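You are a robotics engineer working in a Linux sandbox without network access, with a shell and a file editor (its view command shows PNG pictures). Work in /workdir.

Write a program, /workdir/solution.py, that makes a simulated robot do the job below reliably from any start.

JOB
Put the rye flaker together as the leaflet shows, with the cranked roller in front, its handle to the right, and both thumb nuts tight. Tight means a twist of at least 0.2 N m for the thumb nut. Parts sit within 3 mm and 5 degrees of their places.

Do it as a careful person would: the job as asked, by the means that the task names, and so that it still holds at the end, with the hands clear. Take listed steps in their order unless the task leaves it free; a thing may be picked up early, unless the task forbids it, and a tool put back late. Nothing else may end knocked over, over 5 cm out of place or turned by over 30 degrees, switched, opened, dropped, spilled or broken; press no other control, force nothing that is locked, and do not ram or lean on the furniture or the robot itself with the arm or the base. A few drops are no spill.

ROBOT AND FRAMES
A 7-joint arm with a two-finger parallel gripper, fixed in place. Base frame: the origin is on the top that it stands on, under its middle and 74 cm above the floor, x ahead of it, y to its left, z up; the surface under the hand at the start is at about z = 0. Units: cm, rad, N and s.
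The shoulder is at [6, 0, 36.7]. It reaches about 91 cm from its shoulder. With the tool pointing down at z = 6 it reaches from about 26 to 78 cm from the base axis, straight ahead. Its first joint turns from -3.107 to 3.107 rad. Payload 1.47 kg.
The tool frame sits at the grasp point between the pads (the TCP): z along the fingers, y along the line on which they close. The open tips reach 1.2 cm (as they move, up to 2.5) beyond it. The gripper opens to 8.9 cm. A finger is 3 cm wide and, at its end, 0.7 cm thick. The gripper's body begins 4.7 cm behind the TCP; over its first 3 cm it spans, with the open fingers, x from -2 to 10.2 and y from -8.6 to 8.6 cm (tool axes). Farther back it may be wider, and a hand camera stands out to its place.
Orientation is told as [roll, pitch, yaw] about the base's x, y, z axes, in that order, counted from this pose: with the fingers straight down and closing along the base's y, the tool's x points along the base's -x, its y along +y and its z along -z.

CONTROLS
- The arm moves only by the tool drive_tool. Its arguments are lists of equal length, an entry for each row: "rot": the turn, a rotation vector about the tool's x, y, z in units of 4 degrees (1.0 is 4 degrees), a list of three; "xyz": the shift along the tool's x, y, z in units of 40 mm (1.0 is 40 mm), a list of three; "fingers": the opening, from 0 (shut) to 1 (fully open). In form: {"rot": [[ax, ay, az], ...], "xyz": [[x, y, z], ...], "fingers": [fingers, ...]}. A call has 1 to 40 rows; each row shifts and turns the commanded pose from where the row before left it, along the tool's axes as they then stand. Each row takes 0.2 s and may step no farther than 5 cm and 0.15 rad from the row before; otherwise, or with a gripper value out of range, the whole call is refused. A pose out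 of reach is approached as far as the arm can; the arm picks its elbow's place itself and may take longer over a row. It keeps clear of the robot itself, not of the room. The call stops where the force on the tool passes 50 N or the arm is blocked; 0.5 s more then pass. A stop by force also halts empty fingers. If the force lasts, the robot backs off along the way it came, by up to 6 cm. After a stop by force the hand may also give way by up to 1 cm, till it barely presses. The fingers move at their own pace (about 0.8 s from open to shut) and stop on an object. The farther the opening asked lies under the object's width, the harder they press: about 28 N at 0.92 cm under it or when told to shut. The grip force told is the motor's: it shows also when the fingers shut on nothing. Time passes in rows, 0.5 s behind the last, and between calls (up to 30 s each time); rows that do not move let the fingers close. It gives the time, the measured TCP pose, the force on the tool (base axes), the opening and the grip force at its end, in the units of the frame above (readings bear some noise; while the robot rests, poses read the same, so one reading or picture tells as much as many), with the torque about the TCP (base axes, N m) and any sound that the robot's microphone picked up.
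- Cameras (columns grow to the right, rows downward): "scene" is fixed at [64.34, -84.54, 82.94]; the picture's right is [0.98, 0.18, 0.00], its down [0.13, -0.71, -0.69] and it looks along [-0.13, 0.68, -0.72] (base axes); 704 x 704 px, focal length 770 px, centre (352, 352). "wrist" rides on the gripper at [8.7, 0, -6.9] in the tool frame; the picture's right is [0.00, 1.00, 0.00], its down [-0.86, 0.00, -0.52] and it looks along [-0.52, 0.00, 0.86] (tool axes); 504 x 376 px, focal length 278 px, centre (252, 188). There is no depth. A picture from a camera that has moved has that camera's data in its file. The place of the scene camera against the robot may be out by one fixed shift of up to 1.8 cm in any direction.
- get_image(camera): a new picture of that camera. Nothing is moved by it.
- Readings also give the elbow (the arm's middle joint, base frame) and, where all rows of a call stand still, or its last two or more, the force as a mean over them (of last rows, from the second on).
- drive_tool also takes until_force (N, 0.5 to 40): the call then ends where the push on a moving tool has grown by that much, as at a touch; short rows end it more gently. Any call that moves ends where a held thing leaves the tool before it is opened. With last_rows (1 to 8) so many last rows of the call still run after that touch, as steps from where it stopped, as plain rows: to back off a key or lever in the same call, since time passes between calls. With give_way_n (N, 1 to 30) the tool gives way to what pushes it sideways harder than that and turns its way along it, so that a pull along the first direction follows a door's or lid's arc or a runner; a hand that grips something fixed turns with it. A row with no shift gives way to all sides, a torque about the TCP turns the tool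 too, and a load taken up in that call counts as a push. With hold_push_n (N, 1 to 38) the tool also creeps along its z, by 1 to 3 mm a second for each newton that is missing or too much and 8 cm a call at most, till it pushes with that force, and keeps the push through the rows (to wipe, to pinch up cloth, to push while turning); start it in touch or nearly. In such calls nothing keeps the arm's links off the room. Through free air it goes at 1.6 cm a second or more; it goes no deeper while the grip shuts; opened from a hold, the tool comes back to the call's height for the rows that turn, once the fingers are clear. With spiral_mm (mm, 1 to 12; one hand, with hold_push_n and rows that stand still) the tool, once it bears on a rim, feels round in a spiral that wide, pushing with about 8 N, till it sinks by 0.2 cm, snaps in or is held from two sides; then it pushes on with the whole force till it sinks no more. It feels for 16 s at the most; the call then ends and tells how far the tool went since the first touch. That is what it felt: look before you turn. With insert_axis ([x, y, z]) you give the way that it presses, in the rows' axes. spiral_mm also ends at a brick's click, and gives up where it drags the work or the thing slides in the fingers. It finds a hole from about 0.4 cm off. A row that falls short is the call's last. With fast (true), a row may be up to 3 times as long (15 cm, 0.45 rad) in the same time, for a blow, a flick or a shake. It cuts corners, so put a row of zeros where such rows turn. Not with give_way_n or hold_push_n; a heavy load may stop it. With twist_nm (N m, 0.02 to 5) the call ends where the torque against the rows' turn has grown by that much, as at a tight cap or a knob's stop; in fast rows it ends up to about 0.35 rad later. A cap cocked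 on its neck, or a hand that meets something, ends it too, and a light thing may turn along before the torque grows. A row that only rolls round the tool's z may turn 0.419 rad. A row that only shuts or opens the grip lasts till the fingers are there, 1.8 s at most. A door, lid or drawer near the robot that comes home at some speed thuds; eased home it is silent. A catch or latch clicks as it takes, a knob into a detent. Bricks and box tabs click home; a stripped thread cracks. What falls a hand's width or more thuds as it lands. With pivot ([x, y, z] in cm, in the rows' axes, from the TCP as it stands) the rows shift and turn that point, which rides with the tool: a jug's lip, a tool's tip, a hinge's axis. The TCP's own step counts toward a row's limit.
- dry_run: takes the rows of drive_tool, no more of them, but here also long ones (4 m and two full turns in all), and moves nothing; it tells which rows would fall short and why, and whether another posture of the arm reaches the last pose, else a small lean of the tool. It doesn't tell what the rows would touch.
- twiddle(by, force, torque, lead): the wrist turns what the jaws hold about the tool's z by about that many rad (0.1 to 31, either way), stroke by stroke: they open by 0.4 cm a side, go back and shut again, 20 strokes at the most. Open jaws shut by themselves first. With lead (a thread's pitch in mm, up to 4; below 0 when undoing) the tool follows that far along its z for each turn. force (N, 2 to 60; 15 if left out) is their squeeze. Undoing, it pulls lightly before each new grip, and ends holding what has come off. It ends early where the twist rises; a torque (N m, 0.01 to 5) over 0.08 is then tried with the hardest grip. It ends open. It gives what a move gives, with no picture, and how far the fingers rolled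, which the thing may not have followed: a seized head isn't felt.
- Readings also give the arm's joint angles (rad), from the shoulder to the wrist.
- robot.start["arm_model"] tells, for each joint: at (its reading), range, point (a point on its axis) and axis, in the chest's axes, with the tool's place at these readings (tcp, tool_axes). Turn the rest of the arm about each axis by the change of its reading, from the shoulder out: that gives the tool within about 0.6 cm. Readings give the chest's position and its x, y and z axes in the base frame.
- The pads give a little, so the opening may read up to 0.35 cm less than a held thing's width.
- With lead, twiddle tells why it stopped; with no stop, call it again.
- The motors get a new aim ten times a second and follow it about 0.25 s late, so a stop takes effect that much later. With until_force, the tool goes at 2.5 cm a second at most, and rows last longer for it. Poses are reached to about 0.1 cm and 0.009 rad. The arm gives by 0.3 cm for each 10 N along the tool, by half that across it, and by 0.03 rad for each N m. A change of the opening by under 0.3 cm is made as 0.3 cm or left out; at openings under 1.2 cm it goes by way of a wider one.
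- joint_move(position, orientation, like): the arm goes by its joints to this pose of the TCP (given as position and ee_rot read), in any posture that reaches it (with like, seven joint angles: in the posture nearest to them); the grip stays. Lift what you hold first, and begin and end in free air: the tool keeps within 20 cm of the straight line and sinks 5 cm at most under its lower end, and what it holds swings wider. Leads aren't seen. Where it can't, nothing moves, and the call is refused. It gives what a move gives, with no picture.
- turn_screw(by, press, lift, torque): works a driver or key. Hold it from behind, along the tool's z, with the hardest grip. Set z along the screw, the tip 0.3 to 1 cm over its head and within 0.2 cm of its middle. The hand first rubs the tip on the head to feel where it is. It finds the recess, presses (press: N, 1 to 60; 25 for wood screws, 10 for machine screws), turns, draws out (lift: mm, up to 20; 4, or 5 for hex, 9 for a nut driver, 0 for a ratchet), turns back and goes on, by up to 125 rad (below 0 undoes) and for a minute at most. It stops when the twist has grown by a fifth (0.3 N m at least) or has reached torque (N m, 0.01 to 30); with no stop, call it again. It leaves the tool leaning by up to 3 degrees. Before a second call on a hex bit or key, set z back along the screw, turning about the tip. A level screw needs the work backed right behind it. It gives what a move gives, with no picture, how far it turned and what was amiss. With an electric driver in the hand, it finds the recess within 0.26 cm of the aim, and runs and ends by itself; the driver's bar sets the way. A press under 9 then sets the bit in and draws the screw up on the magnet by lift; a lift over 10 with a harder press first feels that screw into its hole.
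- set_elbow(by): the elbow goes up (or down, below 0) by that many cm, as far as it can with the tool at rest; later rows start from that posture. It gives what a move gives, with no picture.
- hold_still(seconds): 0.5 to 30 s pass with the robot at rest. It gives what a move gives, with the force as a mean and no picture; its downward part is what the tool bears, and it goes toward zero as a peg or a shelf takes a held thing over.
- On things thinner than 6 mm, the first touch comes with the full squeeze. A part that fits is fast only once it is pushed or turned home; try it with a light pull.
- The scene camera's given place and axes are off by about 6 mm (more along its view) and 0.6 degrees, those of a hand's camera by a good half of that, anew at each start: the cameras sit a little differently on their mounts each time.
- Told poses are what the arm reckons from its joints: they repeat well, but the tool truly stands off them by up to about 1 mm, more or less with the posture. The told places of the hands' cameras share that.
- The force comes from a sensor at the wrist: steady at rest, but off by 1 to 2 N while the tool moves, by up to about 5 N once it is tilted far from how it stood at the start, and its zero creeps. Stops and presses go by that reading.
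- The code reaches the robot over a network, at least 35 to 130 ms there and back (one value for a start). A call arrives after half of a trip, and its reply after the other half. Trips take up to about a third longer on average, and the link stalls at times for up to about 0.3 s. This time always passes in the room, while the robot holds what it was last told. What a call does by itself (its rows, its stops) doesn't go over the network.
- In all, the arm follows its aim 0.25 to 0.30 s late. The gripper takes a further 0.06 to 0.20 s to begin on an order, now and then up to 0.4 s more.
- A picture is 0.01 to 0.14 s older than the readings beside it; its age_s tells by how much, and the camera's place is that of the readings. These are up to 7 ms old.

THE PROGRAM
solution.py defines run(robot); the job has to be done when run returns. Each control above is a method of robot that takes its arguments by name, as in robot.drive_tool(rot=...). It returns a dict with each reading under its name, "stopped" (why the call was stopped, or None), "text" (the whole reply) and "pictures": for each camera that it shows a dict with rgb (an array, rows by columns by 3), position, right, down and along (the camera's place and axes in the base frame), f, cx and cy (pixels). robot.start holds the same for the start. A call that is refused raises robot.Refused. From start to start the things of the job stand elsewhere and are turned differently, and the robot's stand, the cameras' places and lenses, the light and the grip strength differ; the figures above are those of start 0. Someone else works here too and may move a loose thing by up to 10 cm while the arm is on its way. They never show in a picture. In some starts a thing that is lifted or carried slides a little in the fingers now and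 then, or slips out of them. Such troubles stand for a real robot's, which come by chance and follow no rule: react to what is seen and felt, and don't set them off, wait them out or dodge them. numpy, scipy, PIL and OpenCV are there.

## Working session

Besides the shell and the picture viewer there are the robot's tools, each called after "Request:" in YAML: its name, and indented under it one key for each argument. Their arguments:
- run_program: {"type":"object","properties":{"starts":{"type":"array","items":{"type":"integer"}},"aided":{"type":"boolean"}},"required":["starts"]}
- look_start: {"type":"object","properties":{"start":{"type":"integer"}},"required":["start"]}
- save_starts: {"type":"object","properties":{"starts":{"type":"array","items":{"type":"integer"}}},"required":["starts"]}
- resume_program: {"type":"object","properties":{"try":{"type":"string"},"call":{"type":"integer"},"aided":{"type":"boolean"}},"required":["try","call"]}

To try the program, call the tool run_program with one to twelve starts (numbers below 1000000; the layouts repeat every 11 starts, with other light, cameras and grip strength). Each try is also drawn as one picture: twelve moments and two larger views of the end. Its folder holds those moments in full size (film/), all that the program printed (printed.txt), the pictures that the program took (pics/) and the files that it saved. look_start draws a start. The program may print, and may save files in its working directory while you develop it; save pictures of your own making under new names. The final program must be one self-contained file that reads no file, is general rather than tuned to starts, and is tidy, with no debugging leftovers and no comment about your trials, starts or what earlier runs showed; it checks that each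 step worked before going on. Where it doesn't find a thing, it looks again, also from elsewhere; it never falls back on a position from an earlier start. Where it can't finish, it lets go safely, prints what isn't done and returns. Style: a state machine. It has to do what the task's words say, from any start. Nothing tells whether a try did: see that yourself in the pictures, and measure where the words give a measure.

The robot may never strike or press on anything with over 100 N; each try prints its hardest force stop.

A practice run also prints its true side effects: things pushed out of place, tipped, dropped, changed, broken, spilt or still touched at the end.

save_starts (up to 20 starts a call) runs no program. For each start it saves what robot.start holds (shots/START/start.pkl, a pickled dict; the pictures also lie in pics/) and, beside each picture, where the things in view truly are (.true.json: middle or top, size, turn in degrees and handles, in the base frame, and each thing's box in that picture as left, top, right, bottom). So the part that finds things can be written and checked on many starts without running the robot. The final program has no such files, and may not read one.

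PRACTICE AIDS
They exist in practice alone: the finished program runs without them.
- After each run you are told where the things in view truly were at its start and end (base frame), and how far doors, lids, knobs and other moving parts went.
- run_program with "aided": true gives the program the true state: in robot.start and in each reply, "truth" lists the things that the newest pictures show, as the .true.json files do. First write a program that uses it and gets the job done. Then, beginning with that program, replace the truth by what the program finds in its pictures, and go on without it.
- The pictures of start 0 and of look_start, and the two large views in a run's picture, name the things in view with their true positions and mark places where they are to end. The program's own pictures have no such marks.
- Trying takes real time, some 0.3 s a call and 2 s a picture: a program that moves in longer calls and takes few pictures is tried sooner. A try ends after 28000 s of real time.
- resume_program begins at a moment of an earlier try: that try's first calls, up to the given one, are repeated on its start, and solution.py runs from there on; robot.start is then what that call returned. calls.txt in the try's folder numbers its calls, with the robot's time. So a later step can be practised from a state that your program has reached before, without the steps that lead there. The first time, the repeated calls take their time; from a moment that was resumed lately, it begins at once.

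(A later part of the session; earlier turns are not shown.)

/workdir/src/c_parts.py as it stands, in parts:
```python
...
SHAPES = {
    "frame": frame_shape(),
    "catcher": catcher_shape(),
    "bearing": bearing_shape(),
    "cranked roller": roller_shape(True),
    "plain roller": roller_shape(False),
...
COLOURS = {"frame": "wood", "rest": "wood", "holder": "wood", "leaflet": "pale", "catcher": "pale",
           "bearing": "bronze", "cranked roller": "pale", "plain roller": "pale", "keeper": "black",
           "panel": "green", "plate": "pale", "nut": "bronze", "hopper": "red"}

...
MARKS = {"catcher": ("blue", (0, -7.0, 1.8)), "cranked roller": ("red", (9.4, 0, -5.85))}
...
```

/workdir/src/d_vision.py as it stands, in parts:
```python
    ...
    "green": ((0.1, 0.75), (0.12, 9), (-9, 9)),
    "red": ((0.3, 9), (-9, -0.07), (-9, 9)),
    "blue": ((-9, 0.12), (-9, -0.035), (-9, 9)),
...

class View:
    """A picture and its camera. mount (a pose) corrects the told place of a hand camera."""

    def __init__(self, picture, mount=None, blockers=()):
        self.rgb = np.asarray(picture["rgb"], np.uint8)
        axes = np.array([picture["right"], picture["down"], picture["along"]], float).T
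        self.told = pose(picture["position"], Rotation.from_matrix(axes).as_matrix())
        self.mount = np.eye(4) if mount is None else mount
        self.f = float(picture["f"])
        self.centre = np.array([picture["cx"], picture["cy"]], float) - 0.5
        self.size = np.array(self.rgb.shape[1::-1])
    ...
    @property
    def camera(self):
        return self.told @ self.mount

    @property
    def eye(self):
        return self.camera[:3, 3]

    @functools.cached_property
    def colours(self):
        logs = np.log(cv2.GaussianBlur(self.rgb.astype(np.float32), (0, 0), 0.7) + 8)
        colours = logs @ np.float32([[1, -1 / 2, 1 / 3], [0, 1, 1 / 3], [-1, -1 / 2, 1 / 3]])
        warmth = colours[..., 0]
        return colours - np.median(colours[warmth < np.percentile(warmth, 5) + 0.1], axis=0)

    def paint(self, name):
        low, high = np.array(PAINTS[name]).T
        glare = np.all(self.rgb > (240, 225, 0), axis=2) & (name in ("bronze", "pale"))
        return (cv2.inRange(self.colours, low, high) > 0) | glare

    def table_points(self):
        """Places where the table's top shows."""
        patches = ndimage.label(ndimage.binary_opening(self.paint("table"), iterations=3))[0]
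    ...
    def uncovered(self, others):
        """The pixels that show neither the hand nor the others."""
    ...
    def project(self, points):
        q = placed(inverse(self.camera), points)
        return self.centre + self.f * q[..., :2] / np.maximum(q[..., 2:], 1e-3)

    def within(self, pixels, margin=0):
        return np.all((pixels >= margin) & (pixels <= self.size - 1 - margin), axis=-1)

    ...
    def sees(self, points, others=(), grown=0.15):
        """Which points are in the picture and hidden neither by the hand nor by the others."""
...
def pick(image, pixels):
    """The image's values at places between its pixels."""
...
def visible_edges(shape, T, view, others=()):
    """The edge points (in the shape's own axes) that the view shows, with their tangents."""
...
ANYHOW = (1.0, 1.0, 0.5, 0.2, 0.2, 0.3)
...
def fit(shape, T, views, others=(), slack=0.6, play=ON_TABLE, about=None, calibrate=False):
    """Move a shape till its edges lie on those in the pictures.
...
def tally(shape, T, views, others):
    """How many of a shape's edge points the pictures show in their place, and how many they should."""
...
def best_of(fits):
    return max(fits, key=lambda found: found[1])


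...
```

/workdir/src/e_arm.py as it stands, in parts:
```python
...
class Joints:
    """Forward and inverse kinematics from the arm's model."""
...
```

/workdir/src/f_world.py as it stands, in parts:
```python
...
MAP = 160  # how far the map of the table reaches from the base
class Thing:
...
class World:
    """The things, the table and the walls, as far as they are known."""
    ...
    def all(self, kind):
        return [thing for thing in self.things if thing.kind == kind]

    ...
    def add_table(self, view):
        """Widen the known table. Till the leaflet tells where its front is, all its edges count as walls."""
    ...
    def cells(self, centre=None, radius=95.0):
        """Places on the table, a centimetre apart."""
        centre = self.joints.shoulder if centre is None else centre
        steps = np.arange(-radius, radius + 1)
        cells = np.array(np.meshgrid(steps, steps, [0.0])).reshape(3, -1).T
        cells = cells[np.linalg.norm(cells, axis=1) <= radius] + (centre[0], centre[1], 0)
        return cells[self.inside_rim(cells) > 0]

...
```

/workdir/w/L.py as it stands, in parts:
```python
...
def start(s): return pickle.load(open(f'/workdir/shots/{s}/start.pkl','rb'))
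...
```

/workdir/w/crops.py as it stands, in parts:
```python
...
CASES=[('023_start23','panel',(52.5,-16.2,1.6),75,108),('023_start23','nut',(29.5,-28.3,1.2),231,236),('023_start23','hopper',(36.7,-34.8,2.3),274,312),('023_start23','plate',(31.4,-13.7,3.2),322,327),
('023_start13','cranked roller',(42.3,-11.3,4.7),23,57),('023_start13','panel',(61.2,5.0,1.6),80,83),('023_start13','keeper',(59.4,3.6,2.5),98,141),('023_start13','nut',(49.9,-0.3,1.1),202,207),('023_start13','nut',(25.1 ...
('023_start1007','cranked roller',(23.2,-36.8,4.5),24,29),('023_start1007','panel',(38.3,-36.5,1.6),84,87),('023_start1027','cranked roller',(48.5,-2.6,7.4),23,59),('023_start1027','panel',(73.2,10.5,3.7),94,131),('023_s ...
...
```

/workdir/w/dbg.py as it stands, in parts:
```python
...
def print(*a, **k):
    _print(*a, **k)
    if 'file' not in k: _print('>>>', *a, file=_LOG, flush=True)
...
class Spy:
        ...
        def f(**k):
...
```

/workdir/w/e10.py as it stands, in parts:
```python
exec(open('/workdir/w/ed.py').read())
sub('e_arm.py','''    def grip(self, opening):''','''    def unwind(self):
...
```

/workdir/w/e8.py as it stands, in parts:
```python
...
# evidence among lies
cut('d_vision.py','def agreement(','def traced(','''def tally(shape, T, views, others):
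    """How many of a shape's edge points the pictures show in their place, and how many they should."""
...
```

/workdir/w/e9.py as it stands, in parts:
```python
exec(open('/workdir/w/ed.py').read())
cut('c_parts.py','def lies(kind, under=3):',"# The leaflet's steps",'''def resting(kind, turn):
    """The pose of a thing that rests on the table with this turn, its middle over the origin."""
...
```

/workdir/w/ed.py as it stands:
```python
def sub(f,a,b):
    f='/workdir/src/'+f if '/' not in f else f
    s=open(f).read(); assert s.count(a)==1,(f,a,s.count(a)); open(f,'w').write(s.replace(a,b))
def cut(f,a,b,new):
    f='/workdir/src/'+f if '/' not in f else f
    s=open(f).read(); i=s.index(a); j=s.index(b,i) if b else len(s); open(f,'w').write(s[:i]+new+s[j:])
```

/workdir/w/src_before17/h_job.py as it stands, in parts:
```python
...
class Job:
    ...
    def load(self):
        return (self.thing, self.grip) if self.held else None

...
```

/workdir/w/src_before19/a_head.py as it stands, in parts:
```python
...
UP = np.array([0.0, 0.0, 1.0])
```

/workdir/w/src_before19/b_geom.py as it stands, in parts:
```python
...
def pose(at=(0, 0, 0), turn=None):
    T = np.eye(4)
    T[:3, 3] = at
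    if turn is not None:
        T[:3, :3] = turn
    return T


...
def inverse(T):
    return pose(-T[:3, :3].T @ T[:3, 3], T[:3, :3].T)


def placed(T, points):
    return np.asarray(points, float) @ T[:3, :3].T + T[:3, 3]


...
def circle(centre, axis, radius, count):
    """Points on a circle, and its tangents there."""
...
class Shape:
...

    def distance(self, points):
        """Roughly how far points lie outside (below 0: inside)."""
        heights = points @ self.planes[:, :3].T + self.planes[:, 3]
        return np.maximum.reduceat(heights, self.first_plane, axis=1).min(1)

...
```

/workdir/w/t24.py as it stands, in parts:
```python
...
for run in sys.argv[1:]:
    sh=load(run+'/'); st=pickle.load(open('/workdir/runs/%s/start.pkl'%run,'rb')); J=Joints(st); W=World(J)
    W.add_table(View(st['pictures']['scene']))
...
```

View /workdir/w/a.png

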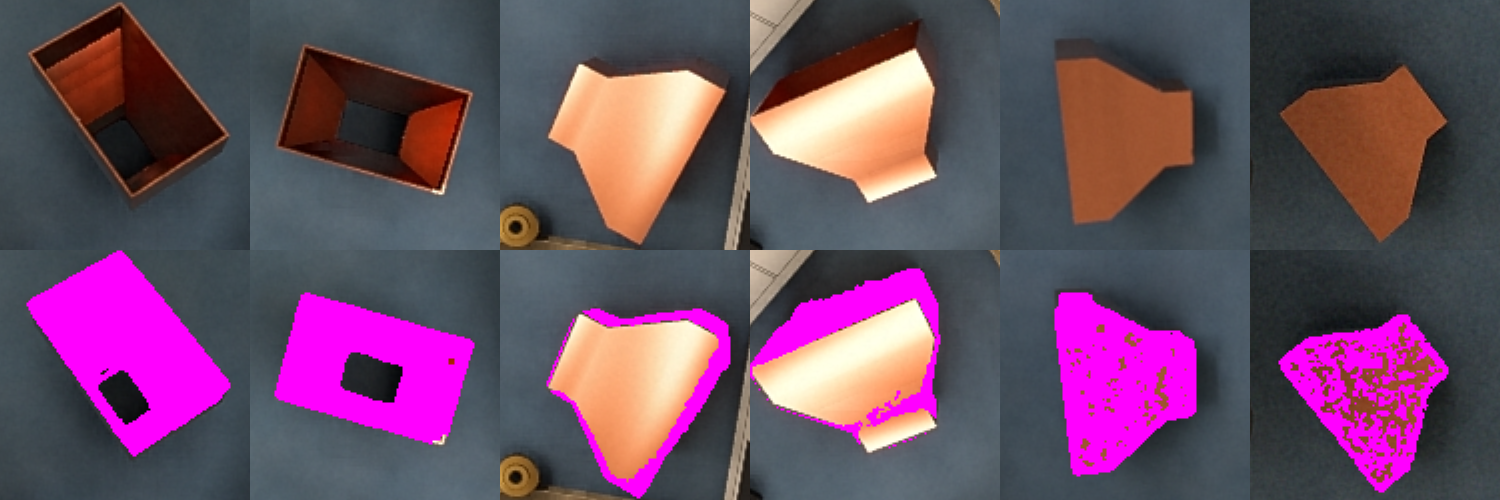

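```bash
cd /workdir && cat > w/e11.py <<'E'
exec(open('/workdir/w/ed.py').read())
sub('d_vision.py','''    "red": ((0.3, 9)''','''    "copper": ((0.4, 9), (-9, -0.025), (-9, 9)),
    "red": ((0.3, 9)''')
sub('d_vision.py','''        glare = np.all(self.rgb > (240, 225, 0), axis=2) & (name in ("bronze", "pale"))
''','''        glare = np.all(self.rgb > GLARE.get(name, 255), axis=2)
''')
sub('d_vision.py','''

class View:''','''GLARE = {"pale": (240, 225, 0), "bronze": (240, 225, 0), "copper": (240, 0, 0)}  # shine hides the colour from here on


class View:''')
sub('c_parts.py','"hopper": "red"}','"hopper": "copper"}')
sub('b_geom.py','''    def distance(self, points):''','''    @functools.cached_property
    def filling(self):
        """Points all through its body."""
        points = np.random.default_rng(0).uniform(self.low, self.high, (3000, 3))
        return points[self.distance(points) < 0][:80]

    def distance(self, points):''')
open('/workdir/src/d_vision.py','a').write('''

def coloured(kind, T, views, others):
    """The share of a placed thing's visible body that shows its colour."""
    points = placed(T, SHAPES[kind].filling)
    shown = np.concatenate([pick(np.float32(view.paint(COLOURS[kind])), view.project(points[view.sees(points, others)]))
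                            for view in views])
    return shown.sum() / (len(shown) + 3)


class Hunt:
    """Looks for a fallen thing that may lie on or against others, in any turn.

    Its colour in the views carves out a hull in space. Poses are bred to fit into that hull, and the
    best of them are fitted by their edges.
    """

    def __init__(self, kind, views, things):
        self.kind, self.shape, self.views = kind, SHAPES[kind], views
        self.others = [(thing.shape, thing.T) for thing in things]
        alike = [(thing.shape, thing.T) for thing in things
                 if COLOURS[kind] in (COLOURS[thing.kind], {"frame": "black"}.get(thing.kind))]
        self.own = [np.float32(np.maximum(view.paint(COLOURS[kind]) & view.uncovered(alike),
                                          0.6 * (~view.paint("table") & view.uncovered(self.others))))
                    for view in views]
        self.rng = np.random.default_rng(0)

    def carve(self, masks, low, high, step):
        """For each cell of a box, the share of the views onto it in which it shows on the mask."""
        grid = np.stack(np.meshgrid(*(np.arange(a, b, step) for a, b in zip(low, high)), indexing="ij"), -1)
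        points = grid.reshape(-1, 3)
        pixels = [view.project(points) for view in self.views]
        shown = np.array([pick(mask, at) * view.within(at) for mask, view, at in zip(masks, self.views, pixels)])
        some, hull = shown.sum(0) > 1.1, np.zeros(len(points))
        seen = np.array([view.sees(points[some], self.others, 0.0) for view in self.views])
        hull[some] = ((shown[:, some] * seen).sum(0) / (seen.sum(0) + 0.5)) ** 2
        return hull.reshape(grid.shape[:3])

    def places(self, cells):
        """The two places over these cells that have most of the thing's colour."""
        low, high = cells.min(0) + 0.5 * UP, cells.max(0) + 17 * UP
        hull = ndimage.gaussian_filter(self.carve(self.own, low, high, 1.0), 0.2 * self.shape.radius, mode="constant")
        over = np.round(cells - low)[:, :2].astype(int).clip(0, np.array(hull.shape[:2]) - 1)
        columns = hull[over[:, 0], over[:, 1]]
        for _ in range(2):
            k, z = np.unravel_index(columns.argmax(), columns.shape)
            yield cells[k] + (z + 0.5) * UP
            columns[np.linalg.norm(cells - cells[k], axis=1) < self.shape.radius + 2] = 0

    def breed(self, at):
        """Poses near this place that lie well inside the hull, the best first."""
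        radius, rng, count = self.shape.radius, self.rng, 400
        step, low, high = radius / 16, np.maximum(at - 1.8 * radius, (-MAP, -MAP, 0)), at + 1.8 * radius
        hulls = [self.carve(self.own, low, high, step)]
        body = [np.vstack([self.shape.filling, rng.permutation(self.shape.probes)[:60]])]
        if self.kind in MARKS:
            paint, spot = MARKS[self.kind]
            hulls.append(self.carve([np.float32(view.paint(paint)) for view in self.views], low, high, step))
            body.append(circle(np.array(spot), UP, 0.4, 12)[0])
        turns, shifts = Rotation.random(count, random_state=0).as_matrix(), np.tile(at, (count, 1))
        pivot = self.shape.filling.mean(0)
        for blur in (3.0, 2.0, 1.2, 0.7):
            soft, merit = [ndimage.gaussian_filter(hull, blur, mode="constant") for hull in hulls], np.zeros(count)
            for attempt in range(50):
                size = (attempt > 0) * blur * rng.exponential(0.6, (count, 1))
                R = Rotation.from_rotvec(0.1 * size * rng.normal(size=(count, 3))).as_matrix() @ turns
                t = shifts + step * size * rng.normal(size=(count, 3))
                fill = sum(weight * ndimage.map_coordinates(
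                    hull, ((R @ (points - pivot).T + (t - low)[..., None]) / step).transpose(1, 0, 2), order=1).mean(1)
                    for weight, hull, points in zip((1.0, 0.4), soft, body))
                better = fill > merit
                turns[better], shifts[better], merit[better] = R[better], t[better], fill[better]
        return [pose(shifts[k], turns[k]) @ pose(-pivot) for k in np.argsort(-merit)]

    def settle(self, T):
        for slack in (0.15 * self.shape.radius, 0.4):
            T, edges = fit(self.shape, T, self.views, self.others, slack, ANYHOW, pose(placed(T, self.shape.middle)))
        return T, np.sqrt(edges * coloured(self.kind, T, self.views, self.others))

    def near(self, at):
        """Fits of the best few poses near this place that differ from each other."""
        starts, filling = [], self.shape.filling
        for T in self.breed(at):
            fresh = all(self.shape.distance(placed(inverse(U) @ T, filling)).max() > 0.1 * self.shape.radius
                        for U in starts)
            starts += [T] * (fresh and len(starts) < 8)
        return [self.settle(T) for T in starts]
''')
E
python3 w/e11.py; cat > w/t36.py <<'E'
exec(open('/workdir/w/crops.py').read())
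ims=[]
sel=[int(a) for a in sys.argv[2:]] or range(len(CASES))
for n in sel:
    run,kind,at,a,b=CASES[n]
    sh=load(run+'/'); t0=time.time(); ii=range(a,a+3 if b-a>5 else b)
    vs=[view(sh[i]) for i in ii]; things=[Thing(k,T) for k,T in sh[a]['things']]
    H=Hunt(kind,vs,things); J=Joints(pickle.load(open('/workdir/runs/%s/start.pkl'%run,'rb'))); W=World(J)
    for o in sh:
        if o['state'] in ('survey',): W.add_table(View(o))
    lost=np.r_[at[:2],0]+(3,4,0)
    pl=list(H.places(W.cells(lost,25.)))
    fits=H.near(pl[0]); T,sc=best_of(fits)
    print(n,kind,'places',np.array(pl[0])-at,np.array(pl[1])-at,'err',placed(T,H.shape.middle)-at,'up %.2f'%T[2,2],np.array([f[1] for f in fits]),'%.0fs'%(time.time()-t0),flush=True)
    v=max(vs,key=lambda v:v.sees(placed(T,H.shape.filling),H.others).mean()+0.01*v.camera[2,2]); c=v.project(np.array(at,float)); r=v.f*max(4,SHAPES[kind].radius*1.4)/np.linalg.norm(v.eye-at)
    M=np.array([[125/r,0,125-c[0]*125/r],[0,125/r,125-c[1]*125/r]]); im=cv2.warpAffine(np.ascontiguousarray(v.rgb[:,:,::-1]),M,(250,250),flags=cv2.INTER_CUBIC)
    for p in v.project(placed(T,visible_edges(H.shape,T,v,H.others)[0]))@M[:,:2].T+M[:,2]: cv2.circle(im,(int(p[0]*8),int(p[1]*8)),6,(255,0,255),-1,cv2.LINE_AA,3)
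    cv2.putText(im,'%d %.2f'%(n,sc),(3,14),0,.5,(0,255,255)); ims.append(im)
while len(ims)%6: ims.append(ims[0]*0)
cv2.imwrite(sys.argv[1],np.vstack([np.hstack(ims[i:i+6]) for i in range(0,len(ims),6)]))
E
timeout 560 python3 w/t36.py w/a.png
```

```text
0 panel places [0.  0.  1.9] [-6.  27.   9.9] err [ 1.62 -1.17  3.7 ] up 0.06 [0.64 0.63 0.5  0.48 0.5  0.4  0.6  0.54] 3s
1 nut places [0.  0.  1.3] [26.  -4.  -0.7] err [-0.11  0.03 -0.24] up 0.03 [0.77 0.74 0.76 0.77 0.77 0.78 0.78 0.76] 4s
2 hopper places [0.  0.  1.2] [ 8.  20.   1.2] err [ 0.33 -0.01  0.99] up 0.28 [0.51 0.49 0.52 0.47 0.58 0.42 0.43 0.45] 3s
3 plate places [ 3.  -1.   1.3] [  5.  -19.    1.3] err [ 0.06 -0.05 -0.19] up 0.96 [0.92 0.92 0.55 0.92 0.54 0.53 0.92 0.55] 7s
4 cranked roller places [ 1.   4.  -1.2] [16.  15.  -2.2] err [ 0.1   0.06 -0.07] up 0.61 [0.71 0.71 0.62 0.51 0.68 0.61 0.49 0.52] 4s
5 panel places [1.  0.  1.9] [-17.  -11.    1.9] err [ 0.09 -0.54  3.14] up -0.33 [0.53 0.51 0.36 0.53 0.52 0.49 0.49 0.33] 3s
6 keeper places [-11.   5.   0.] [-15. -12.   0.] err [-11.21   5.67  -0.25] up -0.82 [0.58 0.57 0.53 0.59 0.6  0.62 0.54 0.48] 3s
7 nut places [0.  0.  0.4] [15.   8.   8.4] err [-0.05 -0.12 -0.13] up 0.28 [0.72 0.67 0.78 0.69 0.74 0.71 0.76 0.74] 7s
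8 nut places [ 0.   0.  -0.6] [ 17.  -13.    3.4] err [ 0.01  0.   -0.01] up 0.10 [0.78 0.78 0.71 0.79 0.9  0.89 0.9  0.89] 4s
9 cranked roller places [14.  8. -1.] [ 3.  0. -1.] err [12.13  5.41 -1.38] up -0.38 [0.45 0.48 0.45 0.49 0.44 0.45 0.49 0.43] 8s
10 panel places [0.  0.  1.9] [-12.    1.    1.9] err [0.89 0.18 4.39] up 0.23 [0.48 0.47 0.53 0.44 0.51 0.52 0.61 0.5 ] 4s
11 cranked roller places [-3.  -2.   0.1] [-6.  26.  -3.9] err [-0.1  -0.02 -0.1 ] up -0.03 [0.8  0.8  0.8  0.58 0.8  0.8  0.8  0.57] 4s
12 panel places [ 0.   1.  -1.2] [ -5.  -17.    0.8] err [ 0.05  0.03 -0.08] up -0.02 [0.91 0.56 0.44 0.53 0.72 0.9  0.43 0.81] 2s
13 nut places [0.  0.  0.8] [19.   0.  -1.2] err [ 0.    0.02 -0.09] up 0.04 [0.77 0.74 0.76 0.77 0.76 0.74 0.74 0.75] 3s
14 plate places [ 2.  -2.   1.2] [ -2.  -18.   -0.8] err [ 0.26 -0.27 -1.49] up -0.96 [0.95 0.93 0.95 0.93 0.59 0.57 0.93 0.93] 5s
15 plain roller places [0.  0.  0.5] [-9.   4.   0.5] err [ 0.03 -0.07 -0.18] up 0.97 [0.87 0.87 0.86 0.87 0.72 0.86 0.71 0.87] 4s
16 hopper places [-2.  -3.  -0.1] [ 19.  -15.    3.9] err [-0.64  0.12 -0.26] up 0.99 [0.68 0.63 0.7  0.72 0.67 0.8  0.67 0.63] 3s
17 plain roller places [ 3.  19.   1.5] [-13.   10.    1.5] err [ 3.29 18.58  1.78] up 0.69 [0.35 0.37 0.38 0.37 0.35 0.36 0.39 0.4 ] 3s
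```

View /workdir/w/a.png

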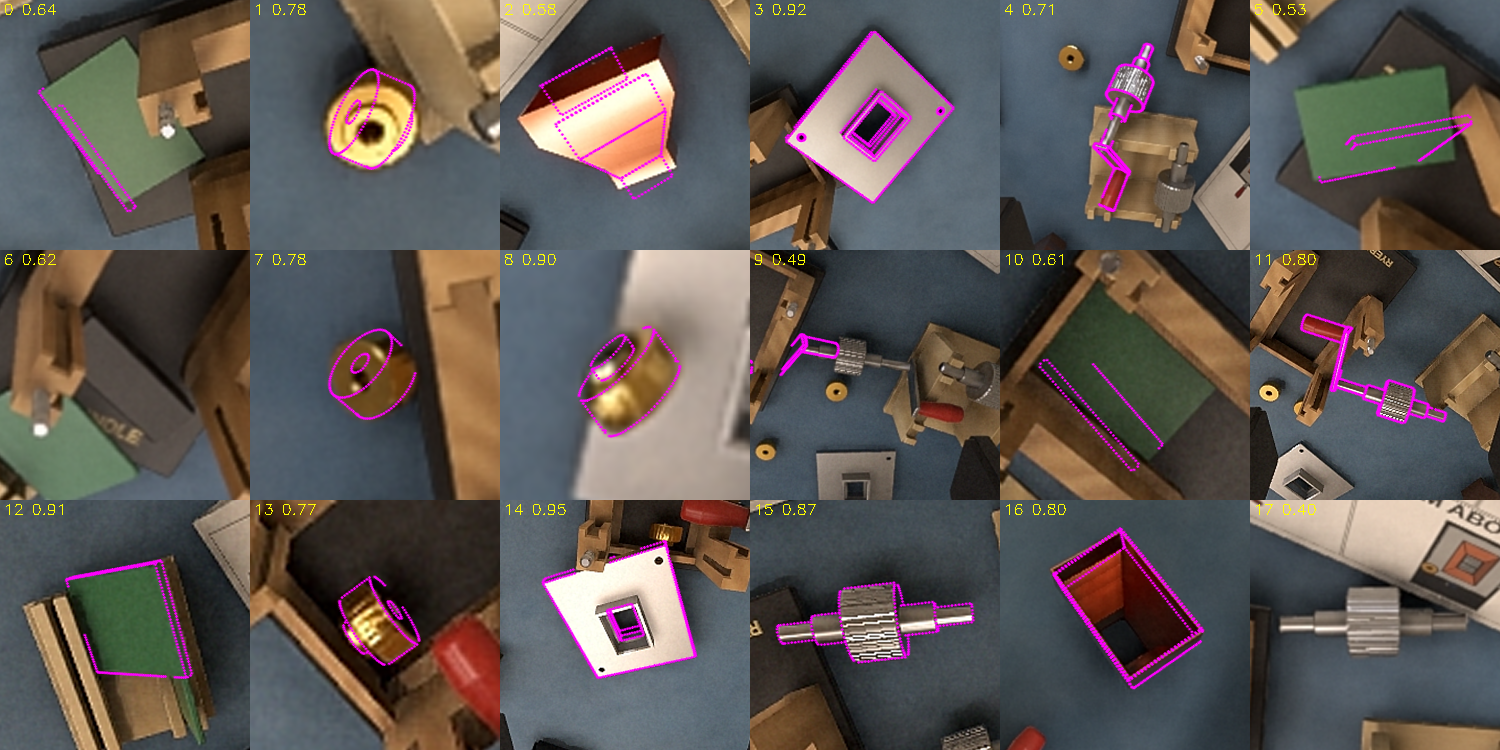

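```bash
cd /workdir && cat > w/e12.py <<'E'
exec(open('/workdir/w/ed.py').read())
cut('d_vision.py','    def breed(self, at):','    def settle(self, T):\n        for slack in (0.15','''    def breed(self, at):
        """Poses near this place that lie low and fill the hull well, the best first."""
        shape, radius, rng, count = self.shape, self.shape.radius, self.rng, 300
        step, low, high = radius / 16, np.maximum(at - 1.8 * radius, (-MAP, -MAP, 0)), at + 1.8 * radius
        hull, pivot = self.carve(self.own, low, high, step), shape.filling.mean(0)
        shell = rng.uniform(shape.low - 4 * step, shape.high + 4 * step, (3000, 3))
        shell = shell[np.abs(shape.distance(shell) - 3 * step) < step][:80]
        terms = [(1.0, hull, np.vstack([shape.filling, rng.permutation(shape.probes)[:60]])), (-WS, hull, shell)]
        if self.kind in MARKS:
            paint, spot = MARKS[self.kind]
            masks = [np.float32(view.paint(paint)) for view in self.views]
            terms.append((0.4, self.carve(masks, low, high, step), circle(np.array(spot), UP, 0.4, 12)[0]))
        turns, shifts = Rotation.random(count, random_state=0).as_matrix(), np.tile(at, (count, 1))
        for blur in (3.0, 2.0, 1.2, 0.7):
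            soft = [(w, ndimage.gaussian_filter(cells, blur, mode="constant"), body) for w, cells, body in terms]
            merit = np.full(count, -np.inf)
            for attempt in range(50):
                size = (attempt > 0) * blur * rng.exponential(0.6, (count, 1))
                R = Rotation.from_rotvec(0.1 * size * rng.normal(size=(count, 3))).as_matrix() @ turns
                t = shifts + step * size * rng.normal(size=(count, 3))
                fill = -WG * t[:, 2] / radius
                for weight, cells, body in soft:
                    places = (R @ (body - pivot).T + (t - low)[..., None]) / step
                    fill += weight * ndimage.map_coordinates(cells, places.transpose(1, 0, 2), order=1).mean(1)
                better = fill > merit
                turns[better], shifts[better], merit[better] = R[better], t[better], fill[better]
        return [pose(shifts[k], turns[k]) @ pose(-pivot) for k in np.argsort(-merit)]

''')
s=open('/workdir/w/t36.py').read()
s=s.replace("ims=[]\n","ims=[]; WS=float(os.environ.get('WS',.5)); WG=float(os.environ.get('WG',.1))\n")
s=s.replace("fits=H.near(pl[0]); T,sc=best_of(fits)","p0=min(pl,key=lambda p:np.linalg.norm(p-at)); p0=p0 if np.linalg.norm(p0-at)<6 else np.array(at)+(1,1,1); fits=H.near(p0); top=best_of(fits)[1]; T,sc=max([f for f in fits if f[1]>.85*top],key=lambda f:np.dot(tally(H.shape,f[0],vs,H.others),(2,-1)))")
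s=s.replace("'places',np.array(pl[0])-at,np.array(pl[1])-at,","")
open('/workdir/w/t36.py','w').write(s)
E
python3 w/e12.py; (WS=0.5 WG=0.05 python3 w/t36.py w/a.png > w/o1 2>&1 &); WS=0.8 WG=0.15 python3 w/t36.py w/b.png > w/o2 2>&1; sleep 3; cat w/o1 w/o2
```

```text
0 panel err [ 0.07 -0.06 -0.2 ] up 0.02 [0.97 0.97 0.97 0.97 0.97 0.53 0.49 0.63] 4s
1 nut err [-0.05 -0.07 -0.18] up -0.86 [0.85 0.85 0.86 0.86 0.86 0.85 0.76 0.83] 7s
2 hopper err [ 0.02 -0.11 -0.14] up 0.24 [0.76 0.76 0.49 0.56 0.44 0.45 0.42 0.54] 3s
3 plate err [ 0.06 -0.05 -0.19] up 0.96 [0.92 0.92 0.92 0.5  0.91 0.91 0.63 0.92] 7s
4 cranked roller err [ 0.1   0.06 -0.07] up 0.61 [0.71 0.71 0.71 0.65 0.68 0.5  0.5  0.4 ] 5s
5 panel err [0.13 0.01 0.1 ] up -0.03 [0.94 0.94 0.95 0.94 0.94 0.94 0.95 0.94] 4s
6 keeper err [ -1.19   3.68 -28.24] up -0.80 [0.04 0.02 0.01 0.09 0.07 0.11 0.   0.  ] 4s
7 nut err [-0.11  0.02 -0.24] up -0.96 [0.81 0.79 0.69 0.8  0.73 0.75 0.8  0.73] 6s
8 nut err [-0.15 -0.08 -0.08] up -0.12 [0.71 0.71 0.72 0.74 0.76 0.73 0.78 0.64] 5s
9 cranked roller err [-0.    0.02 -0.09] up -0.95 [0.75 0.75 0.75 0.56 0.56 0.52 0.47 0.4 ] 6s
0 panel err [ -1.23  -5.23 -27.43] up 0.00 [0.   0.01 0.   0.   0.01 0.   0.   0.  ] 3s
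1 nut err [-0.04 -0.08 -0.16] up -0.88 [0.85 0.86 0.85 0.86 0.86 0.85 0.86 0.86] 8s
2 hopper err [ 0.02 -0.11 -0.14] up 0.24 [0.76 0.76 0.76 0.55 0.56 0.55 0.49 0.55] 5s
3 plate err [ 0.44 -0.08 -1.54] up -0.96 [0.92 0.92 0.92 0.91 0.54 0.63 0.92 0.91] 6s
4 cranked roller err [ -2.91  -9.52 -59.38] up -0.38 [0.   0.15 0.23 0.   0.35 0.17 0.07 0.  ] 4s
5 panel err [0.13 0.01 0.1 ] up -0.03 [0.11 0.   0.   0.11 0.   0.04 0.94 0.94] 3s
6 keeper err [ -0.72   1.17 -31.85] up 0.23 [0.04 0.31 0.03 0.01 0.15 0.   0.11 0.  ] 3s
7 nut err [-0.1   0.03 -0.23] up -0.96 [0.81 0.81 0.79 0.8  0.8  0.8  0.79 0.7 ] 7s
8 nut err [ 0.    0.   -0.04] up 0.10 [0.   0.74 0.9  0.9  0.72 0.85 0.64 0.74] 3s
9 cranked roller err [  6.71   7.39 -56.  ] up -0.92 [0.   0.09 0.22 0.22 0.11 0.03 0.   0.26] 5s
Traceback (most recent call last):
  File "/workdir/w/t36.py", line 13, in <module>
    p0=min(pl,key=lambda p:np.linalg.norm(p-at)); p0=p0 if np.linalg.norm(p0-at)<6 else np.array(at)+(1,1,1); fits=H.near(p0); top=best_of(fits)[1]; T,sc=max([f for f in fits if f[1]>.85*top],key=lambda f:np.dot(tally(H.shape,f[0],vs,H.others),(2,-1)))
                                                                                                                                                          ~~~^^^^^^^^^^^^^^^^^^^^^^^^^^^^^^^^^^^^^^^^^^^^^^^^^^^^^^^^^^^^^^^^^^^^^^^^^^^^^^^^^^^^^^^^^^^^^^^
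ValueError: max() iterable argument is empty
```

```bash
cd /workdir && python3 - <<'E'
exec(open('/workdir/w/ed.py').read())
sub('d_vision.py','t = shifts + step * size * rng.normal(size=(count, 3))','t = np.clip(shifts + step * size * rng.normal(size=(count, 3)), low, high)')
sub('/workdir/w/t36.py','f[1]>.85*top','f[1]>=.85*top')
E
(WS=0.5 WG=0.05 python3 w/t36.py w/a.png > w/o1 2>&1 &); WS=0.7 WG=0.08 python3 w/t36.py w/b.png > w/o2 2>&1; sleep 5; tail -9 w/o1; cat w/o2
```

```text
10 panel err [-1.04  0.1   4.41] up 0.18 [0.49 0.49 0.49 0.49 0.49 0.49 0.49 0.55] 4s
11 cranked roller err [-0.1  -0.02 -0.1 ] up -0.03 [0.8  0.8  0.8  0.67 0.8  0.8  0.8  0.42] 4s
12 panel err [ 0.05  0.03 -0.08] up -0.02 [0.91 0.8  0.91 0.9  0.73 0.79 0.48 0.5 ] 4s
13 nut err [-0.01  0.01 -0.13] up 0.00 [0.76 0.8  0.73 0.78 0.75 0.75 0.74 0.74] 5s
14 plate err [-0.04 -0.01 -0.16] up 0.96 [0.95 0.95 0.95 0.95 0.93 0.93 0.95 0.95] 8s
15 plain roller err [ 0.03 -0.07 -0.18] up 0.10 [0.87 0.86 0.86 0.86 0.87 0.86 0.67 0.87] 6s
16 hopper err [-0.64  0.07 -0.18] up 0.99 [0.61 0.72 0.79 0.5  0.55 0.61 0.49 0.49] 5s
17 plain roller err [ 0.14  2.16 -0.18] up 0.49 [0.42 0.42 0.43 0.42 0.44 0.41 0.37 0.33] 4s
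7s
0 panel err [ 0.07 -0.06 -0.2 ] up -0.02 [0.97 0.97 0.97 0.97 0.97 0.97 0.97 0.97] 6s
1 nut err [-0.04 -0.08 -0.17] up -0.88 [0.86 0.86 0.86 0.86 0.86 0.86 0.81 0.81] 11s
2 hopper err [ 0.02 -0.11 -0.14] up 0.24 [0.76 0.76 0.64 0.58 0.61 0.49 0.56 0.46] 5s
3 plate err [ 0.06 -0.05 -0.19] up 0.96 [0.92 0.92 0.54 0.63 0.91 0.91 0.91 0.63] 8s
4 cranked roller err [ 0.1   0.06 -0.08] up 0.61 [0.71 0.71 0.71 0.68 0.54 0.5  0.5  0.46] 5s
5 panel err [0.13 0.01 0.1 ] up -0.03 [0.94 0.95 0.95 0.94 0.95 0.94 0.95 0.94] 3s
6 keeper err [ 5.21  5.59 -1.88] up 0.69 [0.02 0.04 0.05 0.05 0.06 0.11 0.   0.08] 3s
7 nut err [-0.1   0.03 -0.23] up -0.96 [0.81 0.79 0.81 0.81 0.73 0.81 0.73 0.79] 5s
8 nut err [ 0.    0.   -0.05] up 0.10 [0.73 0.91 0.65 0.71 0.86 0.77 0.85 0.63] 3s
9 cranked roller err [-0.    0.02 -0.09] up -0.95 [0.75 0.75 0.75 0.75 0.56 0.52 0.48 0.44] 5s
10 panel err [-0.87  0.17  4.19] up 0.22 [0.48 0.49 0.49 0.65 0.52 0.63 0.47 0.39] 3s
11 cranked roller err [-0.1  -0.02 -0.1 ] up -0.03 [0.8  0.8  0.67 0.8  0.44 0.41 0.39 0.8 ] 4s
12 panel err [ 0.08 -0.02 -0.08] up -0.01 [0.91 0.92 0.91 0.75 0.71 0.48 0.85 0.91] 4s
13 nut err [-0.11  0.11 -0.04] up -0.18 [0.8  0.81 0.74 0.8  0.75 0.78 0.75 0.74] 3s
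14 plate err [-0.04 -0.01 -0.16] up 0.96 [0.95 0.95 0.95 0.93 0.95 0.66 0.93 0.93] 7s
15 plain roller err [ 0.03 -0.07 -0.18] up -0.51 [0.87 0.86 0.86 0.85 0.87 0.67 0.86 0.65] 5s
16 hopper err [-0.73  0.13  2.51] up -0.98 [0.58 0.61 0.66 0.53 0.52 0.48 0.49 0.61] 3s
17 plain roller err [ 0.2   2.19 -0.11] up 0.49 [0.44 0.4  0.36 0.42 0.42 0.34 0.4  0.43] 4s
```

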